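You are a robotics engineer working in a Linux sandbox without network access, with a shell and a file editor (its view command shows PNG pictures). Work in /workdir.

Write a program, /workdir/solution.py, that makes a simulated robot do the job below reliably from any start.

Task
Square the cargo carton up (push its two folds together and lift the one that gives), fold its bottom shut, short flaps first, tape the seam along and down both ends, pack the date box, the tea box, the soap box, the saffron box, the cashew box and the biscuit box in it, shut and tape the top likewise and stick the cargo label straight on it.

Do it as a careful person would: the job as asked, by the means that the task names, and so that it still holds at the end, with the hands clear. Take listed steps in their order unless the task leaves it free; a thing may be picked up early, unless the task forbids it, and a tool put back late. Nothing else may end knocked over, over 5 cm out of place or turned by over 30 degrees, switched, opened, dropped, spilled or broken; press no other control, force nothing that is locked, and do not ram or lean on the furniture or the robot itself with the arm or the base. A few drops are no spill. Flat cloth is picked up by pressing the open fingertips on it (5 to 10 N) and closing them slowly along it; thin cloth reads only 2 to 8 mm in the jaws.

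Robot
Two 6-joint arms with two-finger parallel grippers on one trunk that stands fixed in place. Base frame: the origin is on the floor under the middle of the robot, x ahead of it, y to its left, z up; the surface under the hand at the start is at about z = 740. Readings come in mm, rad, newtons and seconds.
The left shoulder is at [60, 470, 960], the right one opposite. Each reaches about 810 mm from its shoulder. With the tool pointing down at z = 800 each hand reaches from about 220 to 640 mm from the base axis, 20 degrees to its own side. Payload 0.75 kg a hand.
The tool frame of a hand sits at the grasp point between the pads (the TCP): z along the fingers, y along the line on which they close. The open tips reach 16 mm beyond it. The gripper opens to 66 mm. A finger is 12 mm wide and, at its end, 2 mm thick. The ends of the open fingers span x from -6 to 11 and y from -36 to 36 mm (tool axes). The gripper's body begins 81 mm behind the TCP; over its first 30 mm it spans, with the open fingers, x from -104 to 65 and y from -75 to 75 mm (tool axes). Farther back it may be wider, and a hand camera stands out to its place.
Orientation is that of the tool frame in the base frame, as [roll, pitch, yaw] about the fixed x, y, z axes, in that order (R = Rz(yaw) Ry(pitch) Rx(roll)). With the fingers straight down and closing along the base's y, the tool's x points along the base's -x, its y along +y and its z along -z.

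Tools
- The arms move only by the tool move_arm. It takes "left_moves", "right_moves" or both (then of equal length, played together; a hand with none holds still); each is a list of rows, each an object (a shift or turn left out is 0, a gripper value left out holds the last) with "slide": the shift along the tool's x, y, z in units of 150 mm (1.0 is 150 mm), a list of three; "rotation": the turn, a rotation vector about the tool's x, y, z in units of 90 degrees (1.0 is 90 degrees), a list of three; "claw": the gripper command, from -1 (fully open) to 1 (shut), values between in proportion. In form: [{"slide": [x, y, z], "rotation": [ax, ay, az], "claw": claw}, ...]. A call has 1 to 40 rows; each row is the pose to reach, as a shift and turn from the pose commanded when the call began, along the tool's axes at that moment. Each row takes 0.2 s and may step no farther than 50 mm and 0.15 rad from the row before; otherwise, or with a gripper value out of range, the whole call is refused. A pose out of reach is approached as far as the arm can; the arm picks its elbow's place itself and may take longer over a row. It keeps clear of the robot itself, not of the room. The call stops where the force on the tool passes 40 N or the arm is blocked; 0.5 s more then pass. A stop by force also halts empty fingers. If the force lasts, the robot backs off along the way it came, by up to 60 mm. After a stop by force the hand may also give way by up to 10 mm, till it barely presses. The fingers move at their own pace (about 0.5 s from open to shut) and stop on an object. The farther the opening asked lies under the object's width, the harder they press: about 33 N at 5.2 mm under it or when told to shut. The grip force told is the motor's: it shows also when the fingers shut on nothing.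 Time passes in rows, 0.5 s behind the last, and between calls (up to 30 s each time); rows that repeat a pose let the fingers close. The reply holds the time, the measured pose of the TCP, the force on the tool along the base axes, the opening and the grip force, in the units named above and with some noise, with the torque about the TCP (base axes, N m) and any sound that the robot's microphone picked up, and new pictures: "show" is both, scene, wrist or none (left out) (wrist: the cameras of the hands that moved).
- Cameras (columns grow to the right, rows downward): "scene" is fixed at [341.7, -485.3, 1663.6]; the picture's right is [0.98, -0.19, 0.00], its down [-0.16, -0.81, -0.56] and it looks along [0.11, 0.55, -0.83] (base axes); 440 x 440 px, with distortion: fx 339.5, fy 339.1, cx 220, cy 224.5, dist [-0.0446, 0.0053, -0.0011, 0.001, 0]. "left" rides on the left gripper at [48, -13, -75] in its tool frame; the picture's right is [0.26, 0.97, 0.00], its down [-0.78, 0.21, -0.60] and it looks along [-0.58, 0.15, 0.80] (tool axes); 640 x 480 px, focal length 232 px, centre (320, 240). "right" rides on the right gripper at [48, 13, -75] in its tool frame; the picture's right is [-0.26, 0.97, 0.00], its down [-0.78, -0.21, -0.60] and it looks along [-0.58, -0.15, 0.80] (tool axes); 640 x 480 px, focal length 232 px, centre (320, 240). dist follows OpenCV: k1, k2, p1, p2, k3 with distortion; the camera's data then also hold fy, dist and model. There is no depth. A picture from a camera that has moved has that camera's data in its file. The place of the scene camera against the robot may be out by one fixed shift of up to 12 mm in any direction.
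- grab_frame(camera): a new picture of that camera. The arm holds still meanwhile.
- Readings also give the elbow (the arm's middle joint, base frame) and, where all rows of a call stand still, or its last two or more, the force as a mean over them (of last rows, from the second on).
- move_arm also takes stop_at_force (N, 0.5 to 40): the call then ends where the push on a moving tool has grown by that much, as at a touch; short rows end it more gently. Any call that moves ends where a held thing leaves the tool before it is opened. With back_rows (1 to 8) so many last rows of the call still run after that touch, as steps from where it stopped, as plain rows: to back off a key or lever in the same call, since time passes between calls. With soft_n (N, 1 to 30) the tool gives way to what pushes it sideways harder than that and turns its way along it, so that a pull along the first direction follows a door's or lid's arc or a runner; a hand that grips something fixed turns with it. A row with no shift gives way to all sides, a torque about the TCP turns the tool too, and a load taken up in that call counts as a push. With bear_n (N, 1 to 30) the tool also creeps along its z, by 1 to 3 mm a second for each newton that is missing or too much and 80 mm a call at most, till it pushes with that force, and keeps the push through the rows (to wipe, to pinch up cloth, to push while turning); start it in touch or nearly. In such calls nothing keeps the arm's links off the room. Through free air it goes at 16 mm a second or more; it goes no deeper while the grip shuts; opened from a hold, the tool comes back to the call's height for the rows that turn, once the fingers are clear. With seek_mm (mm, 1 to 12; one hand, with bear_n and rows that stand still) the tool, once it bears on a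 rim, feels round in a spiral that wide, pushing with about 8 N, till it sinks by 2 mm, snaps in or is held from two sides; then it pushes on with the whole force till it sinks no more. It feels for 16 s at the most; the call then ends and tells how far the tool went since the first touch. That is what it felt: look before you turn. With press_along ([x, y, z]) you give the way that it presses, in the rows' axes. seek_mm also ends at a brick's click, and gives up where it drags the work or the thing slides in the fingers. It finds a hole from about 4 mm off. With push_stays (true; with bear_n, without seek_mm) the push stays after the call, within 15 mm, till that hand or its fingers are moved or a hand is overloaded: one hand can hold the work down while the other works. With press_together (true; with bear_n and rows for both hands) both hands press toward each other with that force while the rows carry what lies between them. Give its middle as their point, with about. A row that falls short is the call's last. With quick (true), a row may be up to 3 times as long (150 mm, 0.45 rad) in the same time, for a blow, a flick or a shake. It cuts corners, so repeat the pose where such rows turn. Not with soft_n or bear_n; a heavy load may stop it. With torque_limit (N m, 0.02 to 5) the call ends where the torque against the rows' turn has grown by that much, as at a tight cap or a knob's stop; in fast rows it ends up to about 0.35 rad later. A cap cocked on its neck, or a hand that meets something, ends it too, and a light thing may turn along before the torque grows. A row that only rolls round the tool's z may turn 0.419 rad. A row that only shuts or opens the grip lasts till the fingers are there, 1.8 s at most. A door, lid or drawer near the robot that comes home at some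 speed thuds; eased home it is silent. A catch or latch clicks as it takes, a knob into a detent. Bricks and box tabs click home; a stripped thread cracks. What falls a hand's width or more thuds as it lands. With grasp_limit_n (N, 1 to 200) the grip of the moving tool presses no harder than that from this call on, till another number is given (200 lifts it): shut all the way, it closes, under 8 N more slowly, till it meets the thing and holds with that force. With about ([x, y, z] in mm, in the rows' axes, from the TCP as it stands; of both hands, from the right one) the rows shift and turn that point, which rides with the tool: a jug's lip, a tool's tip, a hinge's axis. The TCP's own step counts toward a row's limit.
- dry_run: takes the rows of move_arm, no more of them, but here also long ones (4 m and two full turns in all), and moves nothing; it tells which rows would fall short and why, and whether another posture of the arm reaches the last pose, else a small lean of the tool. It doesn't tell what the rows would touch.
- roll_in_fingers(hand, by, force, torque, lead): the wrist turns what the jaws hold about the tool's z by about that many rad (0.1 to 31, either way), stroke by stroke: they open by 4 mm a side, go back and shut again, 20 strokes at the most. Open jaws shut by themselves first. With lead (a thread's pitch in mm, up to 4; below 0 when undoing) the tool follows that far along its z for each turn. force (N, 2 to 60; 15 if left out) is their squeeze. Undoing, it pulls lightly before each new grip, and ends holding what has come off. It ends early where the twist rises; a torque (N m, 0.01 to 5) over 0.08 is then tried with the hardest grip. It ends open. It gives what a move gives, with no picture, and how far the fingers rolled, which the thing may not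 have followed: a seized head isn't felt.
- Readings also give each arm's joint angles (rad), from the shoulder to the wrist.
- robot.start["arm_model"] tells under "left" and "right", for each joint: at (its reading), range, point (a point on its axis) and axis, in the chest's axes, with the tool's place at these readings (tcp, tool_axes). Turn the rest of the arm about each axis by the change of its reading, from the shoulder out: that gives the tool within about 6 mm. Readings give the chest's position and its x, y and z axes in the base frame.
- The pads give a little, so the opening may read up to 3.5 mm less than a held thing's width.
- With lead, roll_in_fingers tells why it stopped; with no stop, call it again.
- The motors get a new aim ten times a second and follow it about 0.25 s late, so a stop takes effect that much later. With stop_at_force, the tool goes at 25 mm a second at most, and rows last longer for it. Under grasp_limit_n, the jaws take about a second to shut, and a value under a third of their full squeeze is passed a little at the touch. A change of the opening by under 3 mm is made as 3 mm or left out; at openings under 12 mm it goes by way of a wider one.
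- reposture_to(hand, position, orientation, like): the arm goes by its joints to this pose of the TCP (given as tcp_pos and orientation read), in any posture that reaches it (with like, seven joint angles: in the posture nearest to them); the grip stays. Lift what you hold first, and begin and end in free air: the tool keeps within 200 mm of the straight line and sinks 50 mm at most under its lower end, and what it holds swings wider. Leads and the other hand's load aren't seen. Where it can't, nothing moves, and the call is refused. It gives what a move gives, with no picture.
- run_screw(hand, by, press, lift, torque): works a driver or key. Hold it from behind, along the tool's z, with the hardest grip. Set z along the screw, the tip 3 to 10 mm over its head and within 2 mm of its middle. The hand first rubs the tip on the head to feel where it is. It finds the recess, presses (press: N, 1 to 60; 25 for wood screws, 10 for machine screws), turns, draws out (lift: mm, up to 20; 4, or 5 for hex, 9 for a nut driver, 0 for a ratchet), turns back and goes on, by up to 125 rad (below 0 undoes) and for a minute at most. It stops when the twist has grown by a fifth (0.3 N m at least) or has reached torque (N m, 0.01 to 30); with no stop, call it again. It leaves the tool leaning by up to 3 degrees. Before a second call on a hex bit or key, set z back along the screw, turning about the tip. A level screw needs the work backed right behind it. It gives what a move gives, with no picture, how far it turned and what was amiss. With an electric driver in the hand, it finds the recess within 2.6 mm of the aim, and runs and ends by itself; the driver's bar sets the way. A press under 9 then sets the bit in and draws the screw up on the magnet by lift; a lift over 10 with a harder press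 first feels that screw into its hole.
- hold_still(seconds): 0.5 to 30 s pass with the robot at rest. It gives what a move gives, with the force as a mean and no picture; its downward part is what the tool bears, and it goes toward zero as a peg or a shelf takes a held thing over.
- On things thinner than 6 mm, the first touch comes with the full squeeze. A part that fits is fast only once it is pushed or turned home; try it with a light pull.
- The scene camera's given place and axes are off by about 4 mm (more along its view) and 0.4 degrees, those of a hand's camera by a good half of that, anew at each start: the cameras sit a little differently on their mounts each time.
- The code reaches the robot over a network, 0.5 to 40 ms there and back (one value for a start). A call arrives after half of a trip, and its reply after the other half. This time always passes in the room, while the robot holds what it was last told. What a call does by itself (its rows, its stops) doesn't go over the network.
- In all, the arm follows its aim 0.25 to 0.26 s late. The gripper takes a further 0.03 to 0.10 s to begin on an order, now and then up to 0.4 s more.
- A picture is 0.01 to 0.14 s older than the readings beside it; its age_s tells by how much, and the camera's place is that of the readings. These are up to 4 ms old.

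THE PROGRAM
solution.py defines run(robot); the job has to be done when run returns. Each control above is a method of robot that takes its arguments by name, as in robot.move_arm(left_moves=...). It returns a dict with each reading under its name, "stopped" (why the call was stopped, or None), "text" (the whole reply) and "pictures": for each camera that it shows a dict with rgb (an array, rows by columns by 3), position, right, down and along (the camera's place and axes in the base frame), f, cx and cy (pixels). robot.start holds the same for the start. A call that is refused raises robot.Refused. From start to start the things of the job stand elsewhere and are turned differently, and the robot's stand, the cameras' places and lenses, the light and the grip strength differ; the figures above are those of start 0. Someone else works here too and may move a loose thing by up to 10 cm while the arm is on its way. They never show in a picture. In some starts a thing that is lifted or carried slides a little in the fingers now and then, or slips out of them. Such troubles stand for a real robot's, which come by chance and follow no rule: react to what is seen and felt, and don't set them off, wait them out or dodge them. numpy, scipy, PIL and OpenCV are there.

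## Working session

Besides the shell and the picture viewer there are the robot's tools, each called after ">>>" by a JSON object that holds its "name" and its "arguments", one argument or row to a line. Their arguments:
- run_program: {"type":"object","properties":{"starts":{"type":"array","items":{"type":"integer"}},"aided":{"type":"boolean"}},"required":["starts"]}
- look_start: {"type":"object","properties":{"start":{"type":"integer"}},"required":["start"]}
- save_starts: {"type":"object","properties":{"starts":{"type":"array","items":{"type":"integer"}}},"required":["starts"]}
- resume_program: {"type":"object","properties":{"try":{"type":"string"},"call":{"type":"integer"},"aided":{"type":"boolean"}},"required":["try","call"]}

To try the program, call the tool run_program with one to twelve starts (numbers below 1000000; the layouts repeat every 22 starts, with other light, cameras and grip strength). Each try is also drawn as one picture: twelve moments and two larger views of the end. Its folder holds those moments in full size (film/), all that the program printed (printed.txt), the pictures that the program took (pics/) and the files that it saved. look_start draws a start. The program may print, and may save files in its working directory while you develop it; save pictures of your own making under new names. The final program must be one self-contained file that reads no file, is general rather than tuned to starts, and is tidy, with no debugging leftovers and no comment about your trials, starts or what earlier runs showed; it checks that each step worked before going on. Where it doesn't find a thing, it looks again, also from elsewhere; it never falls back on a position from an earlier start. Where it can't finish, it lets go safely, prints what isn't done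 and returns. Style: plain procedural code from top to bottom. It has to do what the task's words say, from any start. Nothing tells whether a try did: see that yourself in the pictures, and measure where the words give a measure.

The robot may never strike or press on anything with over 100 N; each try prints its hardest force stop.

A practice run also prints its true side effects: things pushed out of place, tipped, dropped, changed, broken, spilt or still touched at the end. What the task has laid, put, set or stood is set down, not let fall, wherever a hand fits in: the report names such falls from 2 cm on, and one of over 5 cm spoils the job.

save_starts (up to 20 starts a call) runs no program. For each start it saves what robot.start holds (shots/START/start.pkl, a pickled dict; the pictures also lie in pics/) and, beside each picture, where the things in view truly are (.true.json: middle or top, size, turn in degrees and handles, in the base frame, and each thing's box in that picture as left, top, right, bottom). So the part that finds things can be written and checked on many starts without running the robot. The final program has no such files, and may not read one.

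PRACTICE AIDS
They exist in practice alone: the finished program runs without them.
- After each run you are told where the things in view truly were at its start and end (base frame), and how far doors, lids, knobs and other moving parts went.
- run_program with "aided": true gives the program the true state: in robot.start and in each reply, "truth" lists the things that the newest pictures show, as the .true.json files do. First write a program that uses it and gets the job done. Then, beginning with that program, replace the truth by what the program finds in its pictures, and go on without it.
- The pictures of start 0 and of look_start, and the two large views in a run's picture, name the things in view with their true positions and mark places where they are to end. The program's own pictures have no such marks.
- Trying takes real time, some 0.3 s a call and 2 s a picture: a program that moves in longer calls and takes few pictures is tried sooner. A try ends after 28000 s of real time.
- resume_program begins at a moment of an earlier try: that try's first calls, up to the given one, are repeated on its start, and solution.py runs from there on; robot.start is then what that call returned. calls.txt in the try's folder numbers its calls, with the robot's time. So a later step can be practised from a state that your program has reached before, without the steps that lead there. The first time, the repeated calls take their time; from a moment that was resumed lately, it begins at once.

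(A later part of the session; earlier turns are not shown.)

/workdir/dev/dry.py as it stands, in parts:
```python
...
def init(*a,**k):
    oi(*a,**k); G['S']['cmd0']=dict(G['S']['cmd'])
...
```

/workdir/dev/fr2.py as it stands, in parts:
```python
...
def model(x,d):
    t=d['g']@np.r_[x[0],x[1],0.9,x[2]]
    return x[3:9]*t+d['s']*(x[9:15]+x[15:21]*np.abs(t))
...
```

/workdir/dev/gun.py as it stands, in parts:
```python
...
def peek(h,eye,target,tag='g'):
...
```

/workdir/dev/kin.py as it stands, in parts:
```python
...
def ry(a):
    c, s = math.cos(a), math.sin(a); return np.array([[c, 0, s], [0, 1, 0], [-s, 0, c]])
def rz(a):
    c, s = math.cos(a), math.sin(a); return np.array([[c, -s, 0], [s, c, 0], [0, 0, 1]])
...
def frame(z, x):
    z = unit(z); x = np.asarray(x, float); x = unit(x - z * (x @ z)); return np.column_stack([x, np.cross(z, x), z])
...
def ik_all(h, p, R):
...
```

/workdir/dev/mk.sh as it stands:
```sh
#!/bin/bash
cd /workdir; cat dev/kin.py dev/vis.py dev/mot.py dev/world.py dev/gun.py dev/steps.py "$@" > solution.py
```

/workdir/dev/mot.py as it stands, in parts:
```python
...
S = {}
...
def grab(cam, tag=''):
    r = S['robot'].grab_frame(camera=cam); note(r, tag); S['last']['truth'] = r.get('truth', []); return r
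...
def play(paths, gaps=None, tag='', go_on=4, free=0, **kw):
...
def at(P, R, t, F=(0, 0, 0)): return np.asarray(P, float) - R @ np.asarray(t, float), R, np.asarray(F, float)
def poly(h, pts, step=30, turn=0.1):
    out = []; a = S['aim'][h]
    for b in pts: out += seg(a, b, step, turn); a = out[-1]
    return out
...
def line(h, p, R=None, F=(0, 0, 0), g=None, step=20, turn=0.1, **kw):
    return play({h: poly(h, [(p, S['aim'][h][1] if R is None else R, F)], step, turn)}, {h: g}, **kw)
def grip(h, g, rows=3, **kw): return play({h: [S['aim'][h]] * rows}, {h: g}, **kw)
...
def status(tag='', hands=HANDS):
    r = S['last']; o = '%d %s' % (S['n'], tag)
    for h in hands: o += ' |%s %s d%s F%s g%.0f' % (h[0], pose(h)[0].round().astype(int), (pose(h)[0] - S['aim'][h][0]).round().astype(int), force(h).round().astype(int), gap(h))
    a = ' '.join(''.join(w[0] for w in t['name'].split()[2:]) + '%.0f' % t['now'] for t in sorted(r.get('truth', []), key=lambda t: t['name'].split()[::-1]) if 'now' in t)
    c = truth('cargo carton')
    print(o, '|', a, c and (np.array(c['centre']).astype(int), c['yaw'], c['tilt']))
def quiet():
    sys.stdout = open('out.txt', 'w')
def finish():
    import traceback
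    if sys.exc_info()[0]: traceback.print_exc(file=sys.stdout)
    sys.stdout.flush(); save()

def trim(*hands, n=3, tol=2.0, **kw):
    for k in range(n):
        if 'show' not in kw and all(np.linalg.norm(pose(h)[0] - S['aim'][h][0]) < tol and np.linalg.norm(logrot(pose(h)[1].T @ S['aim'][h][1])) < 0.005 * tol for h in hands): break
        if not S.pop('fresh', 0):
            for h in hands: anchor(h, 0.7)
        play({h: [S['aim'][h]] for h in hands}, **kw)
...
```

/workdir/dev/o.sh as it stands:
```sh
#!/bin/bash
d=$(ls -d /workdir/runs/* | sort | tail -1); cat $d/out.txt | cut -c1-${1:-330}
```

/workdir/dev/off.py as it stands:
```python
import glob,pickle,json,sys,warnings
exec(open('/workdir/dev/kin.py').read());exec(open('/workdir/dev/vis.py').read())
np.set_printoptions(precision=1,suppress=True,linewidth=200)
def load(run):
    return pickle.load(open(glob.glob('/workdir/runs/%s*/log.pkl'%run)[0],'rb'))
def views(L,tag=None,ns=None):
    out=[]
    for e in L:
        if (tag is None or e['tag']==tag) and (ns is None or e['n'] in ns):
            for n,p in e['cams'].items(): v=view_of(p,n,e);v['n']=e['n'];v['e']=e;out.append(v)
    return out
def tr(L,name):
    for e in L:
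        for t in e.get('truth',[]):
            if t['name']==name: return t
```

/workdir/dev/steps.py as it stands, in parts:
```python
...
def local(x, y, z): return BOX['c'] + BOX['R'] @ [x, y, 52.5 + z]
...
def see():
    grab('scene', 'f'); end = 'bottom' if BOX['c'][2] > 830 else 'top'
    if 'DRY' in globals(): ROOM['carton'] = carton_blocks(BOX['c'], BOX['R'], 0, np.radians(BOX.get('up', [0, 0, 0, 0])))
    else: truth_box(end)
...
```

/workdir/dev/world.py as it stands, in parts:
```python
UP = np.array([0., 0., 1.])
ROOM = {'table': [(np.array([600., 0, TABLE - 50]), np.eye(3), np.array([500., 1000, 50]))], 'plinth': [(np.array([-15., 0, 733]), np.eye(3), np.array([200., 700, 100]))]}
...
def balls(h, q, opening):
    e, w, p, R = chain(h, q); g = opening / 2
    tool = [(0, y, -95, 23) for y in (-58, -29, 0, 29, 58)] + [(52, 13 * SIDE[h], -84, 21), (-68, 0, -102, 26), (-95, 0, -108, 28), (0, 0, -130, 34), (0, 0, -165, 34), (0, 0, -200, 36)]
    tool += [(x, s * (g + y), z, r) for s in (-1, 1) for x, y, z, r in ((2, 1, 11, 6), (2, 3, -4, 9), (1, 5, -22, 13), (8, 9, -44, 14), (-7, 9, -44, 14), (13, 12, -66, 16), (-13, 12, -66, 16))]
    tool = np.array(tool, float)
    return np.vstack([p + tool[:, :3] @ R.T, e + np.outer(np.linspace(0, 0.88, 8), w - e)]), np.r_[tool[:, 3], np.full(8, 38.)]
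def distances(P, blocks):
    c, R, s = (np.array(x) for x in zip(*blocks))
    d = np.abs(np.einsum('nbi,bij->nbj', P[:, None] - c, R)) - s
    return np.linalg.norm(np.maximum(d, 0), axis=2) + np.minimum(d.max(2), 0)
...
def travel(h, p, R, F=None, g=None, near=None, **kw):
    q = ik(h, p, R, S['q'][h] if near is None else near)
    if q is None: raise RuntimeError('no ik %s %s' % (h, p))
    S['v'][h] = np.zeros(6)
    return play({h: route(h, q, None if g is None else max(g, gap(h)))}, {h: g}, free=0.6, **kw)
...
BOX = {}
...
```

View /workdir/v.png

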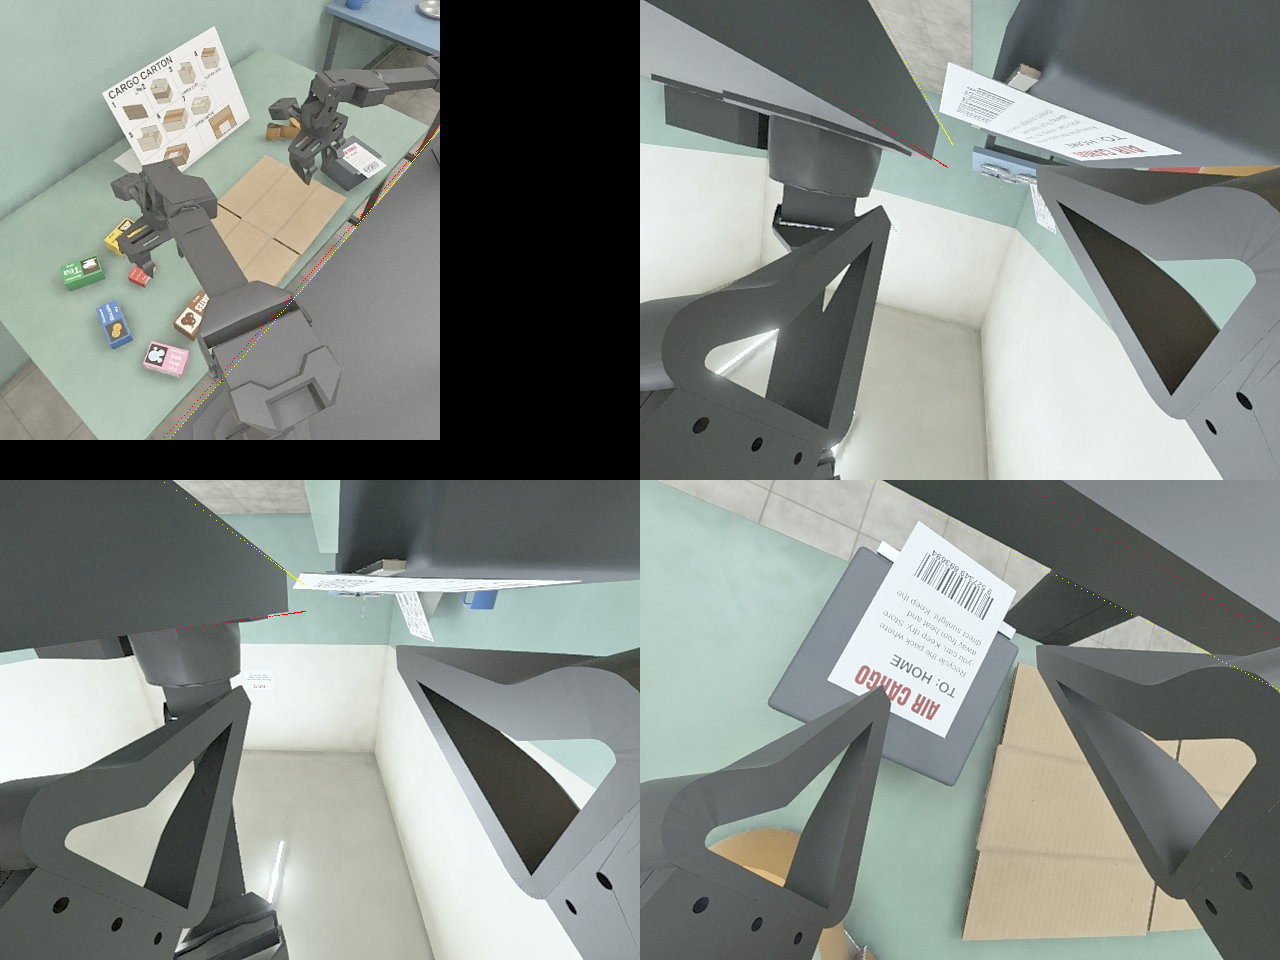

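```bash
cd /workdir; cat > /tmp/a.py <<'E'
exec(open('/workdir/dev/off.py').read())
exec(open('/workdir/dev/mot.py').read());exec(open('/workdir/dev/world.py').read())
LAY={0:(360,-310,-65),1:(371,-295,-60),2:(302,-287,-119),3:(270,-265,-90),4:(320,-265,-90),5:(411,-323,-65),8:(370,-265,-90),10:(356,-259,-108),11:(298,-289,-71),12:(321,-319,-60),14:(312,-309,-67),16:(303,-315,-76),18:(292,-286,-101),19:(377,-334,-95)}
for s,(x,y,a) in LAY.items():
    B=rz(math.radians(a+90)); c=np.array([x,y,815.]); out=[]
    blocks=[(c+B@[26,0,-38],B,np.array([59,60,37.])),(c+B@[-35,0,-3],B,np.array([4,55,2.])),(np.array([-15.,0,808]),np.eye(3),np.array([200,700,25.])),(np.array([600.,0,690]),np.eye(3),np.array([500,1000,50.])),
      (np.array([60.,-470,900]),np.eye(3),np.array([75,75,90.])),(np.array([398,-39,792.]),rz(math.radians(149)),np.array([124,89,53.]))]
    for psi in range(-80,81,10):
      for be in range(10,70,5):
        for ro in (-30,-15,0,15,30):
          for sg in (1,-1):
            z=B@rz(math.radians(psi))@ry(math.radians(be))[:,0]; R=frame(z,sg*np.cross(UP,z))@rz(math.radians(ro))
            p=c+B@[-46,-np.clip(psi,-50,50)*0.45,0]-R[:,2]*13
            for q in ik_all('right',p,R):
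                if abs(q[4])<0.25 or np.abs(q[3:]).max()>2.9 or q[2]>2.85 or not -1.7<q[4]<2.05: continue
                P,r=balls('right',q,24); m=np.linalg.norm(P-p,axis=1)>20
                cl=(distances(P[m],blocks).min(1)-r[m]).min()
                if cl>4: out.append((round(math.degrees(math.acos(abs(R[2,1])))),psi,be,ro,sg,round(cl),np.degrees(q).round()))
    out.sort(key=lambda x:x[0]); print(s,(x,y,a))
    for o in out[:2]: print('   ',o)
    for o in [o for o in out if o[1]==0 and o[3]==0][:2]: print('   straight',o)
E
python3 /tmp/a.py
```

```text
0 (360, -310, -65)
    (10, 40, 10, 0, 1, 14, array([ -20.,   41.,  149.,   96.,   81., -100.]))
    (10, 40, 10, 0, 1, 14, array([-20.,  41., 149., -84., -81.,  80.]))
   straight (50, 0, 50, 0, 1, 16, array([ 32.,  -0., 161.,  12., -21.,  84.]))
   straight (50, 0, 50, 0, -1, 16, array([ 32.,  -0., 161.,  12., -21., -96.]))
1 (371, -295, -60)
    (10, 30, 10, 0, 1, 14, array([ -13.,   42.,  151.,  108.,   84., -102.]))
    (10, 30, 10, 0, 1, 14, array([-13.,  42., 151., -72., -84.,  78.]))
   straight (40, 0, 40, 0, 1, 12, array([ 28.,   8., 163.,  -2., -41.,  90.]))
   straight (40, 0, 40, 0, -1, 12, array([ 28.,   8., 163.,  -2., -41., -90.]))
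2 (302, -287, -119)
    (25, -70, 25, 0, 1, 7, array([  60.,   49.,   85.,  -20.,  108., -106.]))
    (25, -60, 25, 0, 1, 5, array([  63.,   47.,   89.,  -26.,  104., -109.]))
   straight (50, 0, 50, 0, 1, 4, array([  73.,   14.,  135.,  -51.,   54., -128.]))
   straight (50, 0, 50, 0, 1, 4, array([ 73.,  14., 135., 129., -54.,  52.]))
3 (270, -265, -90)
    (47, -80, 45, 15, -1, 5, array([ 70.,  30., 109., -21.,  83.,  85.]))
    (47, -80, 45, 15, -1, 5, array([ 70.,  30., 109., 159., -83., -95.]))
4 (320, -265, -90)
    (18, 80, 10, 15, 1, 7, array([ -8.,  42., 151.,  94.,  81., -88.]))
    (18, 80, 10, 15, 1, 7, array([ -8.,  42., 151., -86., -81.,  92.]))
   straight (50, 0, 50, 0, 1, 4, array([  69.,    7.,  149.,  -79.,   38., -129.]))
   straight (50, 0, 50, 0, 1, 4, array([ 69.,   7., 149., 101., -38.,  51.]))
5 (411, -323, -65)
    (10, 20, 10, 0, 1, 8, array([ -10.,   42.,  153.,  126.,   89., -102.]))
    (10, 20, 10, 0, 1, 8, array([-10.,  42., 153., -54., -89.,  78.]))
   straight (20, 0, 20, 0, 1, 17, array([ 19.,  34., 162.,  -6., -85.,  88.]))
   straight (20, 0, 20, 0, -1, 17, array([ 19.,  34., 162.,  -6., -85., -92.]))
8 (370, -265, -90)
    (10, 70, 10, 0, 1, 9, array([ -4.,  41., 148., 107.,  83., -99.]))
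    (10, 70, 10, 0, 1, 9, array([ -4.,  41., 148., -73., -83.,  81.]))
   straight (45, 0, 45, 0, 1, 5, array([  61.,   12.,  146.,  -94.,   38., -123.]))
   straight (45, 0, 45, 0, 1, 5, array([ 61.,  12., 146.,  86., -38.,  57.]))
10 (356, -259, -108)
    (20, 70, 20, 0, 1, 8, array([ 21.,  34., 163., 151.,  85., -99.]))
    (20, 70, 20, 0, 1, 8, array([ 21.,  34., 163., -29., -85.,  81.]))
   straight (50, 0, 50, 0, 1, 10, array([  65.,   15.,  133.,  -62.,   46., -136.]))
   straight (50, 0, 50, 0, 1, 10, array([ 65.,  15., 133., 118., -46.,  44.]))
11 (298, -289, -71)
    (10, 70, 10, 0, 1, 5, array([-18.,  40., 146.,  74.,  78., -96.]))
    (10, 70, 10, 0, 1, 5, array([ -18.,   40.,  146., -106.,  -78.,   84.]))
   straight (55, 0, 55, 0, 1, 12, array([  58.,   -6.,  162., -103.,   22., -133.]))
   straight (55, 0, 55, 0, 1, 12, array([ 58.,  -6., 162.,  77., -22.,  47.]))
12 (321, -319, -60)
    (10, 50, 10, 0, 1, 14, array([-27.,  40., 144.,  74.,  79., -94.]))
    (10, 50, 10, 0, 1, 14, array([ -27.,   40.,  144., -106.,  -79.,   86.]))
14 (312, -309, -67)
    (10, 60, 10, 0, 1, 12, array([-24.,  40., 145.,  74.,  78., -95.]))
    (10, 60, 10, 0, 1, 12, array([ -24.,   40.,  145., -106.,  -78.,   85.]))
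16 (303, -315, -76)
    (15, 70, 15, 0, 1, 5, array([-24.,  36., 149.,  73.,  74., -94.]))
    (15, 70, 15, 0, 1, 5, array([ -24.,   36.,  149., -107.,  -74.,   86.]))
   straight (60, 0, 60, 0, 1, 12, array([  51.,   -9.,  161.,  -82.,   18., -156.]))
   straight (60, 0, 60, 0, 1, 12, array([ 51.,  -9., 161.,  98., -18.,  24.]))
18 (292, -286, -101)
    (25, -80, 20, -15, 1, 5, array([  65.,   48.,   91.,  -24.,  107., -121.]))
    (25, -70, 20, -15, 1, 9, array([  69.,   46.,   96.,  -29.,  103., -124.]))
   straight (55, 0, 55, 0, 1, 6, array([  73.,    5.,  147.,  -60.,   41., -135.]))
   straight (55, 0, 55, 0, 1, 6, array([ 73.,   5., 147., 120., -41.,  45.]))
19 (377, -334, -95)
    (10, 70, 10, 0, 1, 9, array([-22.,  41., 148.,  95.,  81., -99.]))
    (10, 70, 10, 0, 1, 9, array([-22.,  41., 148., -85., -81.,  81.]))
   straight (40, 0, 40, 0, 1, 5, array([  55.,   11.,  155., -108.,   44., -107.]))
   straight (40, 0, 40, 0, 1, 5, array([ 55.,  11., 155.,  72., -44.,  73.]))
```

```bash
cd /workdir; cat > dev/e46.py <<'E'
def lab(tag=''):
    status(tag); print('   ',[(t['name'][:12],t['centre'],t['yaw'],t['tilt'],t['foot_top_z']) for t in S['last']['truth'] if 'label' in t['name']])
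def shot(tag): lab(tag); grab('left','l')
def run(robot):
    init(robot); quiet()
    try:
        c=np.array([285.,-282,815]); B=rz(math.radians(-11))
        ROOM['feeder']=[(np.array([311,-287,778.]),B,np.array([62,62,38.])),(c,B,np.array([57,38,3.]))]
        ROOM['flat']=[(np.array([383,10,745.]),np.eye(3),np.array([150,220,8.]))]
        ROOM['gun']=[(np.array([518,-387,769.]),rz(math.radians(88)),np.array([154,63,29.]))]
        z=B@ry(math.radians(55))[:,0]; R=frame(z,np.cross(UP,z))
        def P(u,h,R=R): return at(c+B@[u,0,h],R,[2,0,16])
        travel('right',*P(-46,50),g=46); trim('right',n=2)
        peek('left',c+B@[20,190,50],c+B@[-20,0,20],'l')
        line('right',*P(-46,15),step=8,free=0.7,show='wrist',tag='l'); shot('above')
        line('right',*P(-44,0),step=5,show='wrist',tag='l'); shot('at')
        grip('right',20,3,show='wrist',tag='l'); shot('half')
        grip('right',0,4,show='wrist',tag='l'); shot('shut')
        for u,h in ((-44,10),(-40,25),(-30,50),(-30,90),(-30,130)):
            line('right',*P(u,h),step=5,show='wrist',tag='l'); shot('up')
    finally: finish()
E
dev/mk.sh dev/e46.py; cd dev; python3 dry.py 18 2>&1 | tail -5
```

```text
    [('cargo label', [292.0, -286.0, 815.0], -101.0, 0, [814.0, 816.0]), ('cargo label', [292.0, -286.0, 815.0], -101.0, 0, [814.0, 816.0]), ('cargo label', [292.0, -286.0, 815.0], -101.0, 0, [814.0, 816.0])]
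    [('cargo label', [292.0, -286.0, 815.0], -101.0, 0, [814.0, 816.0]), ('cargo label', [292.0, -286.0, 815.0], -101.0, 0, [814.0, 816.0]), ('cargo label', [292.0, -286.0, 815.0], -101.0, 0, [814.0, 816.0])]
    [('cargo label', [292.0, -286.0, 815.0], -101.0, 0, [814.0, 816.0]), ('cargo label', [292.0, -286.0, 815.0], -101.0, 0, [814.0, 816.0]), ('cargo label', [292.0, -286.0, 815.0], -101.0, 0, [814.0, 816.0])]
    [('cargo label', [292.0, -286.0, 815.0], -101.0, 0, [814.0, 816.0]), ('cargo label', [292.0, -286.0, 815.0], -101.0, 0, [814.0, 816.0]), ('cargo label', [292.0, -286.0, 815.0], -101.0, 0, [814.0, 816.0])]
    [('cargo label', [292.0, -286.0, 815.0], -101.0, 0, [814.0, 816.0]), ('cargo label', [292.0, -286.0, 815.0], -101.0, 0, [814.0, 816.0]), ('cargo label', [292.0, -286.0, 815.0], -101.0, 0, [814.0, 816.0])]
```

>>> {"name": "run_program", "arguments": {
  "starts": [18],
  "aided": true
}}

```text
start 18: the program ran to its end; ended at 30 s after 23 calls; force stops 0; side effects: parcel label is still touched; picture: runs/076_start18/film.png
truly, at the start (base frame, mm): cargo carton middle [383.0, 102.0, 742.0], turned -86.0 degrees; date box middle [331.0, 334.0, 758.0], turned 96.0 degrees; cargo carton inside top [339.0, 99.0, 828.0], turned -86.0 degrees; tea box middle [611.0, 442.0, 760.0], turned 66.0 degrees; soap box middle [308.0, 450.0, 755.0], turned -153.0 degrees; saffron box middle [509.0, 342.0, 751.0], turned -74.0 degrees; cashew box middle [619.0, 307.0, 759.0], turned 99.0 degrees; biscuit box middle [452.0, 475.0, 757.0], turned -20.0 degrees; cargo label middle [292.0, -286.0, 815.0], turned -101.0 degrees; cargo carton back bottom flap middle [300.0, -74.0, 752.0], turned to 0.0 degrees (shut 90.0, open 0.0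); cargo carton back wall middle [394.0, -68.0, 752.0], turned to 178.0 degrees (shut 90.0, open 0.0); cargo carton front bottom flap middle [289.0, 96.0, 742.0], turned to 0.0 degrees (shut 90.0, open 0.0); cargo carton left bottom flap middle [291.0, 131.0, 749.0], turned to 0.0 degrees (shut 90.0, open 0.0); cargo carton left wall middle [381.0, 137.0, 749.0], turned to 2.0 degrees (shut 90.0, open 0.0); cargo carton back top flap middle [488.0, -62.0, 752.0], turned to 0.0 degrees (shut 90.0, open 0.0); cargo carton front top flap middle [477.0, 108.0, 742.0], turned to 0.0 degrees (shut 90.0, open 0.0)
truly, at the end (base frame, mm): cargo carton middle [383.0, 102.0, 742.0], turned -86.0 degrees; date box middle [331.0, 334.0, 758.0], turned 96.0 degrees; tea box middle [611.0, 442.0, 760.0], turned 66.0 degrees; soap box middle [308.0, 450.0, 755.0], turned -153.0 degrees; saffron box middle [509.0, 342.0, 751.0], turned -74.0 degrees; cashew box middle [619.0, 307.0, 759.0], turned 99.0 degrees; biscuit box middle [452.0, 475.0, 757.0], turned -20.0 degrees; cargo label middle [286.0, -288.0, 901.0], turned -102.0 degrees; cargo carton right bottom flap middle [306.0, -109.0, 745.0], turned to -0.0 degrees (shut 90.0, open 0.0); cargo carton back bottom flap middle [300.0, -74.0, 752.0], turned to 0.0 degrees (shut 90.0, open 0.0); label feeder middle [318.0, -290.0, 777.0], turned -101.0 degrees; cargo carton back wall middle [394.0, -68.0, 752.0], turned to 178.0 degrees (shut 90.0, open 0.0); cargo carton back top flap middle [488.0, -62.0, 752.0], turned to 0.0 degrees (shut 90.0, open 0.0); cargo carton front bottom flap middle [289.0, 96.0, 742.0], turned to 0.0 degrees (shut 90.0, open 0.0); cargo carton left bottom flap middle [291.0, 131.0, 749.0], turned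 to 0.0 degrees (shut 90.0, open 0.0); red tape gun middle [526.0, -390.0, 769.0], turned 88.0 degrees
truly, parts that move: cargo carton back bottom flap turns from 90 (shut) to 0 (open) degrees: 0 at the start, 0 to 0 on the way, 0 at the end; cargo carton back wall turns from 90 (shut) to 0 (open) degrees: 178 at the start, 178 to 178 on the way, 178 at the end; cargo carton front bottom flap turns from 90 (shut) to 0 (open) degrees: 0 at the start, 0 to 0 on the way, 0 at the end; cargo carton left bottom flap turns from 90 (shut) to 0 (open) degrees: 0 at the start, 0 to 0 on the way, 0 at the end; cargo carton left wall turns from 90 (shut) to 0 (open) degrees: 2 at the start, 2 to 2 on the way, 2 at the end; cargo carton back top flap turns from 90 (shut) to 0 (open) degrees: 0 at the start, 0 to 0 on the way, 0 at the end; cargo carton front top flap turns from 90 (shut) to 0 (open) degrees: 0 at the start, 0 to 0 on the way, 0 at the end; cargo carton right bottom flap turns from 90 (shut) to 0 (open) degrees: -0 at the start, -0 to -0 on the way, -0 at the end
```

```bash
cd /workdir; dev/o.sh 200 | cut -c1-170; python3 dev/up.py - 3 left:l 270,-280,850 220
```

```text
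6 above |l [ 276 -157  852] d[ 3 -2  7] F[-2  4  2] g66 |r [ 230 -272  843] d[-1  2  0] F[0 1 1] g46 | bbf0 fbf0 lbf0 rbf-0 btf0 bw178 None
    [('cargo label', [292.0, -286.0, 815.0], -101.0, 0, [814.0, 816.0]), ('label feeder', [318.0, -291.0, 777.0], -101.0, 0, [740.0, 815.0])]
8 l !! None ["right hand out of reach, approached as far as the arm can: row 4 (row 4: the arm would meet the robot's body; short by 5.0 mm and 0.0 rad)"]
8 at |l [ 276 -157  852] d[ 3 -2  7] F[-2  4  1] g66 |r [ 232 -274  832] d[0 0 0] F[1 0 2] g46 | bbf0 fbf0 lbf0 btf0 bw178 lw2 None
    [('cargo label', [292.0, -286.0, 815.0], -101.0, 0, [814.0, 816.0]), ('label feeder', [318.0, -291.0, 777.0], -101.0, 0, [740.0, 815.0])]
10 half |l [ 276 -157  852] d[ 3 -2  7] F[-2  4  1] g66 |r [ 233 -275  833] d[1 0 1] F[ 0 -1 -1] g20 | bbf0 fbf0 lbf0 btf0 bw178 lw2 None
    [('cargo label', [293.0, -286.0, 817.0], -101.0, 0, [815.0, 819.0]), ('label feeder', [318.0, -291.0, 777.0], -101.0, 0, [740.0, 815.0])]
12 shut |l [ 276 -157  852] d[ 3 -2  7] F[-1  2  2] g66 |r [ 232 -273  837] d[-1  1  4] F[-9 -4 11] g5 | bbf0 fbf0 lbf0 rbf-0 btf0 bw178 None
    [('cargo label', [294.0, -286.0, 822.0], -102.0, 0, [815.0, 828.0]), ('label feeder', [318.0, -290.0, 777.0], -101.0, 0, [740.0, 815.0])]
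14 up |l [ 276 -158  852] d[ 3 -2  7] F[-2  4  1] g66 |r [ 233 -273  842] d[1 1 4] F[-6 -3  8] g3 | bbf0 fbf0 lbf0 rbf-0 btf0 bw178 None
    [('cargo label', [296.0, -286.0, 825.0], -102.0, 0, [815.0, 834.0]), ('label feeder', [318.0, -290.0, 777.0], -101.0, 0, [740.0, 815.0])]
16 up |l [ 276 -158  852] d[ 3 -2  7] F[-2  3  2] g66 |r [ 238 -277  854] d[ 2 -2  1] F[ 0  0 -3] g0 | bbf0 fbf0 lbf0 rbf-0 btf0 bw178 None
    [('cargo label', [296.0, -288.0, 831.0], -102.0, 0, [815.0, 847.0]), ('label feeder', [318.0, -290.0, 777.0], -101.0, 0, [740.0, 815.0])]
18 up |l [ 276 -158  852] d[ 3 -2  7] F[-1  2  2] g66 |r [ 246 -278  878] d[ 0 -2  0] F[-1 -1 -2] g0 | bbf0 fbf0 lbf0 rbf-0 btf0 bw178 None
    [('cargo label', [302.0, -289.0, 843.0], -101.0, 30, [815.0, 871.0]), ('label feeder', [318.0, -290.0, 777.0], -101.0, 0, [740.0, 815.0])]
20 up |l [ 276 -158  852] d[ 3 -2  7] F[-3  2  1] g66 |r [ 247 -278  918] d[ 1 -2  0] F[ 0 -1 -1] g0 | bbf0 fbf0 lbf0 rbf-0 btf0 bw178 None
    [('cargo label', [288.0, -287.0, 863.0], -102.0, 59, [815.0, 911.0]), ('label feeder', [318.0, -290.0, 777.0], -101.0, 0, [740.0, 815.0])]
22 up |l [ 276 -158  852] d[ 3 -3  7] F[-1  2  0] g66 |r [ 248 -279  958] d[ 2 -3  0] F[ 1  0 -1] g0 | bbf0 fbf0 lbf0 rbf-0 btf0 bw178 None
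    [('cargo label', [286.0, -288.0, 901.0], -102.0, 62, [851.0, 951.0]), ('label feeder', [318.0, -290.0, 777.0], -101.0, 0, [740.0, 815.0])]
/workdir/runs/076_start18 10 (1440, 1536)
```

View /workdir/v.png

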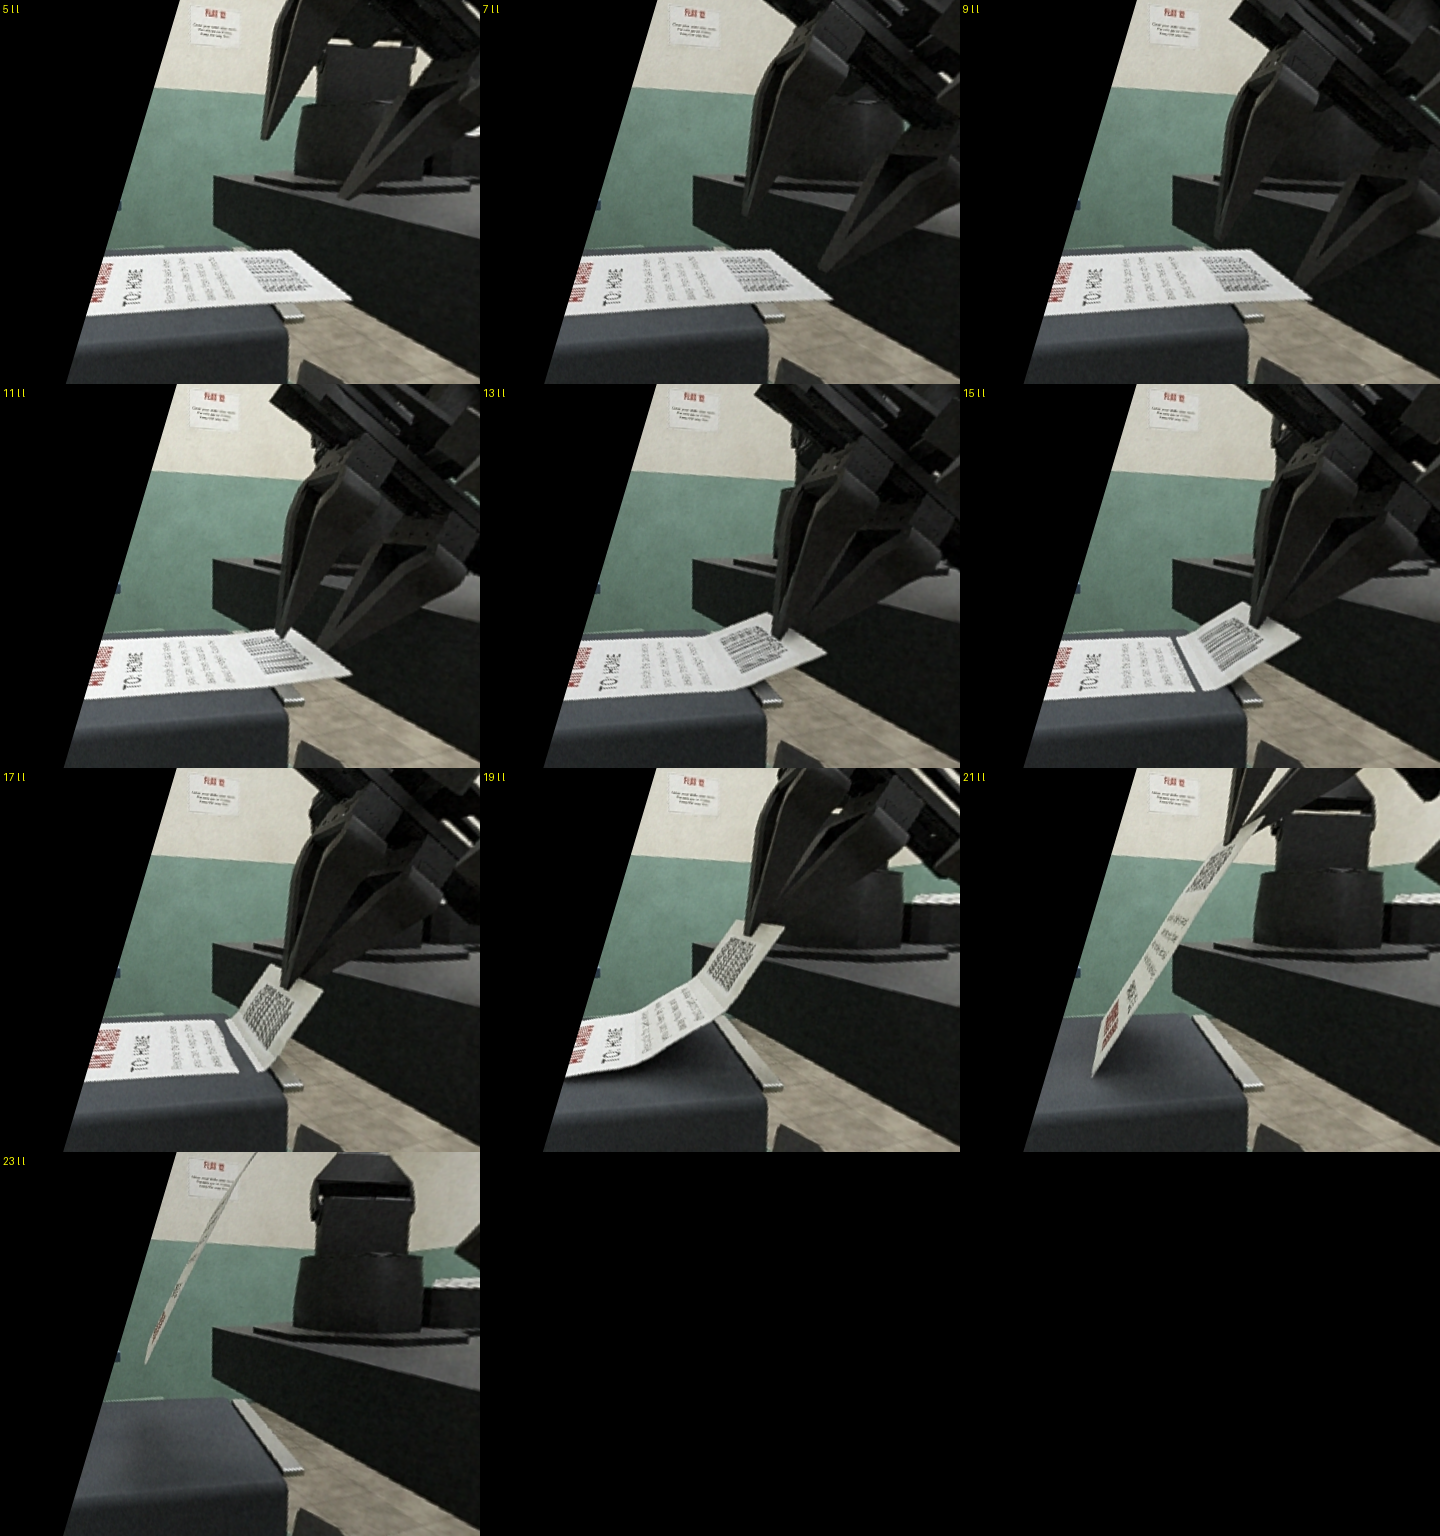

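```bash
cd /workdir; cat > dev/e47.py <<'E'
def run(robot):
    init(robot); quiet()
    try:
        ROOM['flat']=[(np.array([383,10,745.]),np.eye(3),np.array([150,220,8.]))]
        for e,t in (((560,-40,960),(790,-60,860)),((580,100,900),(770,100,850)),((600,-120,900),(770,-120,850))):
            peek('right', np.array(e,float), np.array(t,float),'l')
    finally: finish()
E
ls runs/073_start18 runs/073_start18/film; python3 - <<'E'
import json,glob
for s in (18,):
    for f in glob.glob('shots/%d/**/*.true.json'%s,recursive=True):
        T=json.load(open(f)); T=T if isinstance(T,list) else T.get('things',T)
        print(f,[t for t in T if 'carton' not in t['name'] and 'box' not in t['name']])
E
grep -il leaflet runs/*/out.txt | head -3; ls pics | head
```

```text
runs/073_start18:
calls.txt
film
film.png
log.pkl
out.txt
pics
printed.txt
solution.py

runs/073_start18/film:
00_315s.png
01_441s.png
02_548s.png
03_593s.png
04_611s.png
05_627s.png
06_634s.png
07_680s.png
08_712s.png
09_743s.png
10_752s.png
11_756s.png
shots/18/pics/000_scene.true.json [{'name': 'cargo label', 'centre': [292.0, -286.0, 815.0], 'size': [76.0, 114.0, 0.0], 'yaw': -101.0, 'tilt': 0, 'foot_top_z': [814.0, 816.0], 'box': [343, 143, 387, 178]}]
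shots/18/pics/000_right.true.json [{'name': 'cargo label', 'centre': [292.0, -286.0, 815.0], 'size': [76.0, 114.0, 0.0], 'yaw': -101.0, 'tilt': 0, 'foot_top_z': [814.0, 816.0], 'box': [53, 148, 160, 237]}]
shots/18/pics/000_left.true.json [{'name': 'cargo label', 'centre': [292.0, -286.0, 815.0], 'size': [76.0, 114.0, 0.0], 'yaw': -101.0, 'tilt': 0, 'foot_top_z': [814.0, 816.0]}]
```

View /workdir/runs/073_start18/film.png

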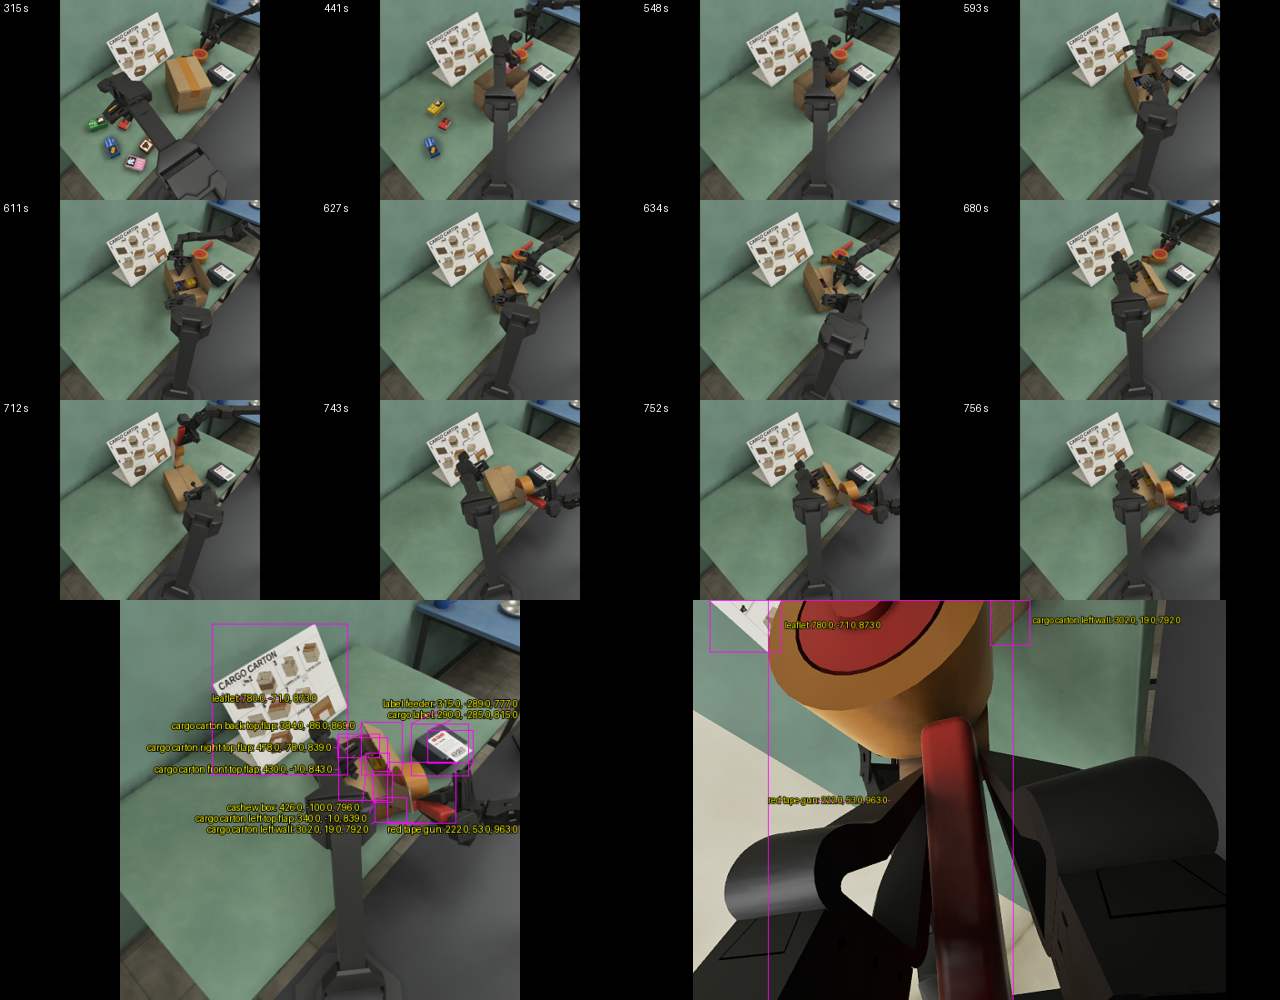

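```bash
cd /workdir
cat > dev/e48.py <<'E'
def lab(tag=''):
    status(tag); print('   ',[(t['name'][:12],t['centre'],t['yaw'],t['tilt'],t['foot_top_z']) for t in S['last']['truth'] if 'label' in t['name']])
def shot(tag): lab(tag); grab('left','l')
def scoop(c,B,be,al,w,d=14.,off=(0,0,0)):
    a=math.radians(al); z=B@ry(math.radians(be))[:,0]; R=frame(z,np.cross(UP,z))
    return at(c+B@([-19-38*math.cos(a),0,38*math.sin(a)]+np.array(off)),R,[2,-w/2*np.sign(R[2,1]),16-d])
def run(robot):
    init(robot,('069',131)); quiet()
    try:
        BOX.update(c=np.array([398.2,-39,876.]),R=rz(math.radians(146)),sk=0.,up=[90]*4); see()
        c=np.array([285.,-282,815]); B=rz(math.radians(-11))
        ROOM['feeder']=[(np.array([311,-287,778.]),B,np.array([62,62,38.])),(c,B,np.array([57,38,3.]))]
        ROOM['gun']=[(np.array([518,-387,769.]),rz(math.radians(88)),np.array([154,63,29.]))]
        peek('right',np.array([610,-150,1010.]),np.array([780,-100,850.]),'k')
        be=55
        travel('right',*scoop(c,B,be,0,66,off=(-16,0,45)),g=66); trim('right',n=2,show='wrist',tag='l')
        line('right',*scoop(c,B,be,0,66,off=(-17,0,0)),step=8,free=0.7,show='wrist',tag='l'); lab('down')
        line('right',*scoop(c,B,be,0,66),step=5,show='wrist',tag='l'); lab('under')
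        als=list(range(5,be+1,5)); ws=[np.interp(a,[0,be],[66,16]) for a in als]
        play({'right':[scoop(c,B,be,a,w) for a,w in zip(als,ws)]},{'right':ws},show='wrist',tag='l'); lab('arc')
        play({'right':[scoop(c,B,be,be,w) for w in (10,5,0,0,0)]},{'right':[10,5,0,0,0]},show='wrist',tag='l'); lab('shut')
        play({'right':poly('right',[scoop(c,B,be,be,0,off=o) for o in ((8,0,15),(14,0,35),(14,0,70),(14,0,150))],6)},show='wrist',tag='l'); lab('up')
        K=BOX['R']; c=local(0,42,0)
        def lay(al,off=(0,0,0),w=0): return scoop(c,K,al,al,w,off=off)
        travel('right',*lay(50,(0,0,110))); trim('right',n=2,show='both',tag='l'); lab('over')
        peek('left',local(30,190,60),local(0,42,20),'s')
        for o in ((12,0,66),(10,0,55),(8,0,40),(5,0,25),(2,0,10),(0,0,2)):
            line('right',*lay(45,o),step=5,show='wrist',tag='l'); lab(str(o)); grab('left','s')
    finally: finish()
E
dev/mk.sh dev/e48.py
```

```text
(no output)
```

>>> {"name": "resume_program", "arguments": {
  "try": "069_start18",
  "call": 131,
  "aided": true
}}

```text
start 18: the program crashed; ended at 343 s after 11 calls; force stops 0; side effects: parcel label is still touched; picture: runs/077_start18/film.png
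truly, at the start (base frame, mm): cargo carton middle [383.0, 102.0, 742.0], turned -86.0 degrees; date box middle [331.0, 334.0, 758.0], turned 96.0 degrees; cargo carton inside top [339.0, 99.0, 828.0], turned -86.0 degrees; tea box middle [611.0, 442.0, 760.0], turned 66.0 degrees; soap box middle [308.0, 450.0, 755.0], turned -153.0 degrees; saffron box middle [509.0, 342.0, 751.0], turned -74.0 degrees; cashew box middle [619.0, 307.0, 759.0], turned 99.0 degrees; biscuit box middle [452.0, 475.0, 757.0], turned -20.0 degrees; cargo label middle [292.0, -286.0, 815.0], turned -101.0 degrees; cargo carton back bottom flap middle [300.0, -74.0, 752.0], turned to 0.0 degrees (shut 90.0, open 0.0); cargo carton back wall middle [394.0, -68.0, 752.0], turned to 178.0 degrees (shut 90.0, open 0.0); cargo carton front bottom flap middle [289.0, 96.0, 742.0], turned to 0.0 degrees (shut 90.0, open 0.0); cargo carton left bottom flap middle [291.0, 131.0, 749.0], turned to 0.0 degrees (shut 90.0, open 0.0); cargo carton left wall middle [381.0, 137.0, 749.0], turned to 2.0 degrees (shut 90.0, open 0.0); cargo carton back top flap middle [488.0, -62.0, 752.0], turned to 0.0 degrees (shut 90.0, open 0.0); cargo carton front top flap middle [477.0, 108.0, 742.0], turned to 0.0 degrees (shut 90.0, open 0.0)
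truly, at the end (base frame, mm): cargo carton middle [348.0, -108.0, 876.0], turned -34.0 degrees; date box middle [331.0, 334.0, 758.0], turned 96.0 degrees; cargo carton inside top [396.0, -36.0, 921.0], turned -34.0 degrees; tea box middle [611.0, 442.0, 760.0], turned 66.0 degrees; soap box middle [308.0, 450.0, 755.0], turned -153.0 degrees; saffron box middle [509.0, 342.0, 751.0], turned -74.0 degrees; cashew box middle [619.0, 307.0, 759.0], turned 99.0 degrees; biscuit box middle [452.0, 475.0, 757.0], turned -20.0 degrees; cargo label middle [291.0, -286.0, 946.0], turned -100.0 degrees; label feeder middle [316.0, -289.0, 777.0], turned -99.0 degrees; cargo carton front bottom flap middle [372.0, -72.0, 927.0], turned to 90.2 degrees (shut 90.0, open 0.0); cargo carton left bottom flap middle [333.0, 5.0, 923.0], turned to 90.0 degrees (shut 90.0, open 0.0); cargo carton back bottom flap middle [426.0, -3.0, 927.0], turned to 90.3 degrees (shut 90.0, open 0.0); cargo carton left wall middle [297.0, 30.0, 876.0], turned to 87.8 degrees (shut 90.0, open 0.0); red tape gun middle [525.0, -391.0, 769.0], turned 88.0 degrees; cargo carton left top flap middle [297.0, 30.0, 787.0], turned to -0.0 degrees (shut 90.0, open 0.0)
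truly, parts that move: cargo carton back bottom flap turns from 90 (shut) to 0 (open) degrees: 0 at the start, 0 to 90.3 on the way, 90.3 at the end; cargo carton back wall turns from 90 (shut) to 0 (open) degrees: 178 at the start, 92.2 to 178 on the way, 92.2 at the end; cargo carton front bottom flap turns from 90 (shut) to 0 (open) degrees: 0 at the start, 0 to 90.2 on the way, 90.2 at the end; cargo carton left bottom flap turns from 90 (shut) to 0 (open) degrees: 0 at the start, 0 to 90 on the way, 90 at the end; cargo carton left wall turns from 90 (shut) to 0 (open) degrees: 2 at the start, 2 to 87.8 on the way, 87.8 at the end; cargo carton back top flap turns from 90 (shut) to 0 (open) degrees: 0 at the start, 0 to 0.8 on the way, 0.8 at the end; cargo carton front top flap turns from 90 (shut) to 0 (open) degrees: 0 at the start, 0 to 1.6 on the way, 1.6 at the end; cargo carton right top flap turns from 90 (shut) to 0 (open) degrees: -0 at the start, -0 to -0 on the way, -0 at the end
Traceback (most recent call last):
  File "solution.py", line 713, in run
    travel('right',*lay(50,(0,0,110))); trim('right',n=2,show='both',tag='l'); lab('over')
    ~~~~~~^^^^^^^^^^^^^^^^^^^^^^^^^^^^
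  File "solution.py", line 440, in travel
    if q is None: raise RuntimeError('no ik %s %s' % (h, p))
                  ^^^^^^^^^^^^^^^^^^^^^^^^^^^^^^^^^^^^^^^^^^
RuntimeError: no ik right [ 406.9  -92.1 1069.1]
```

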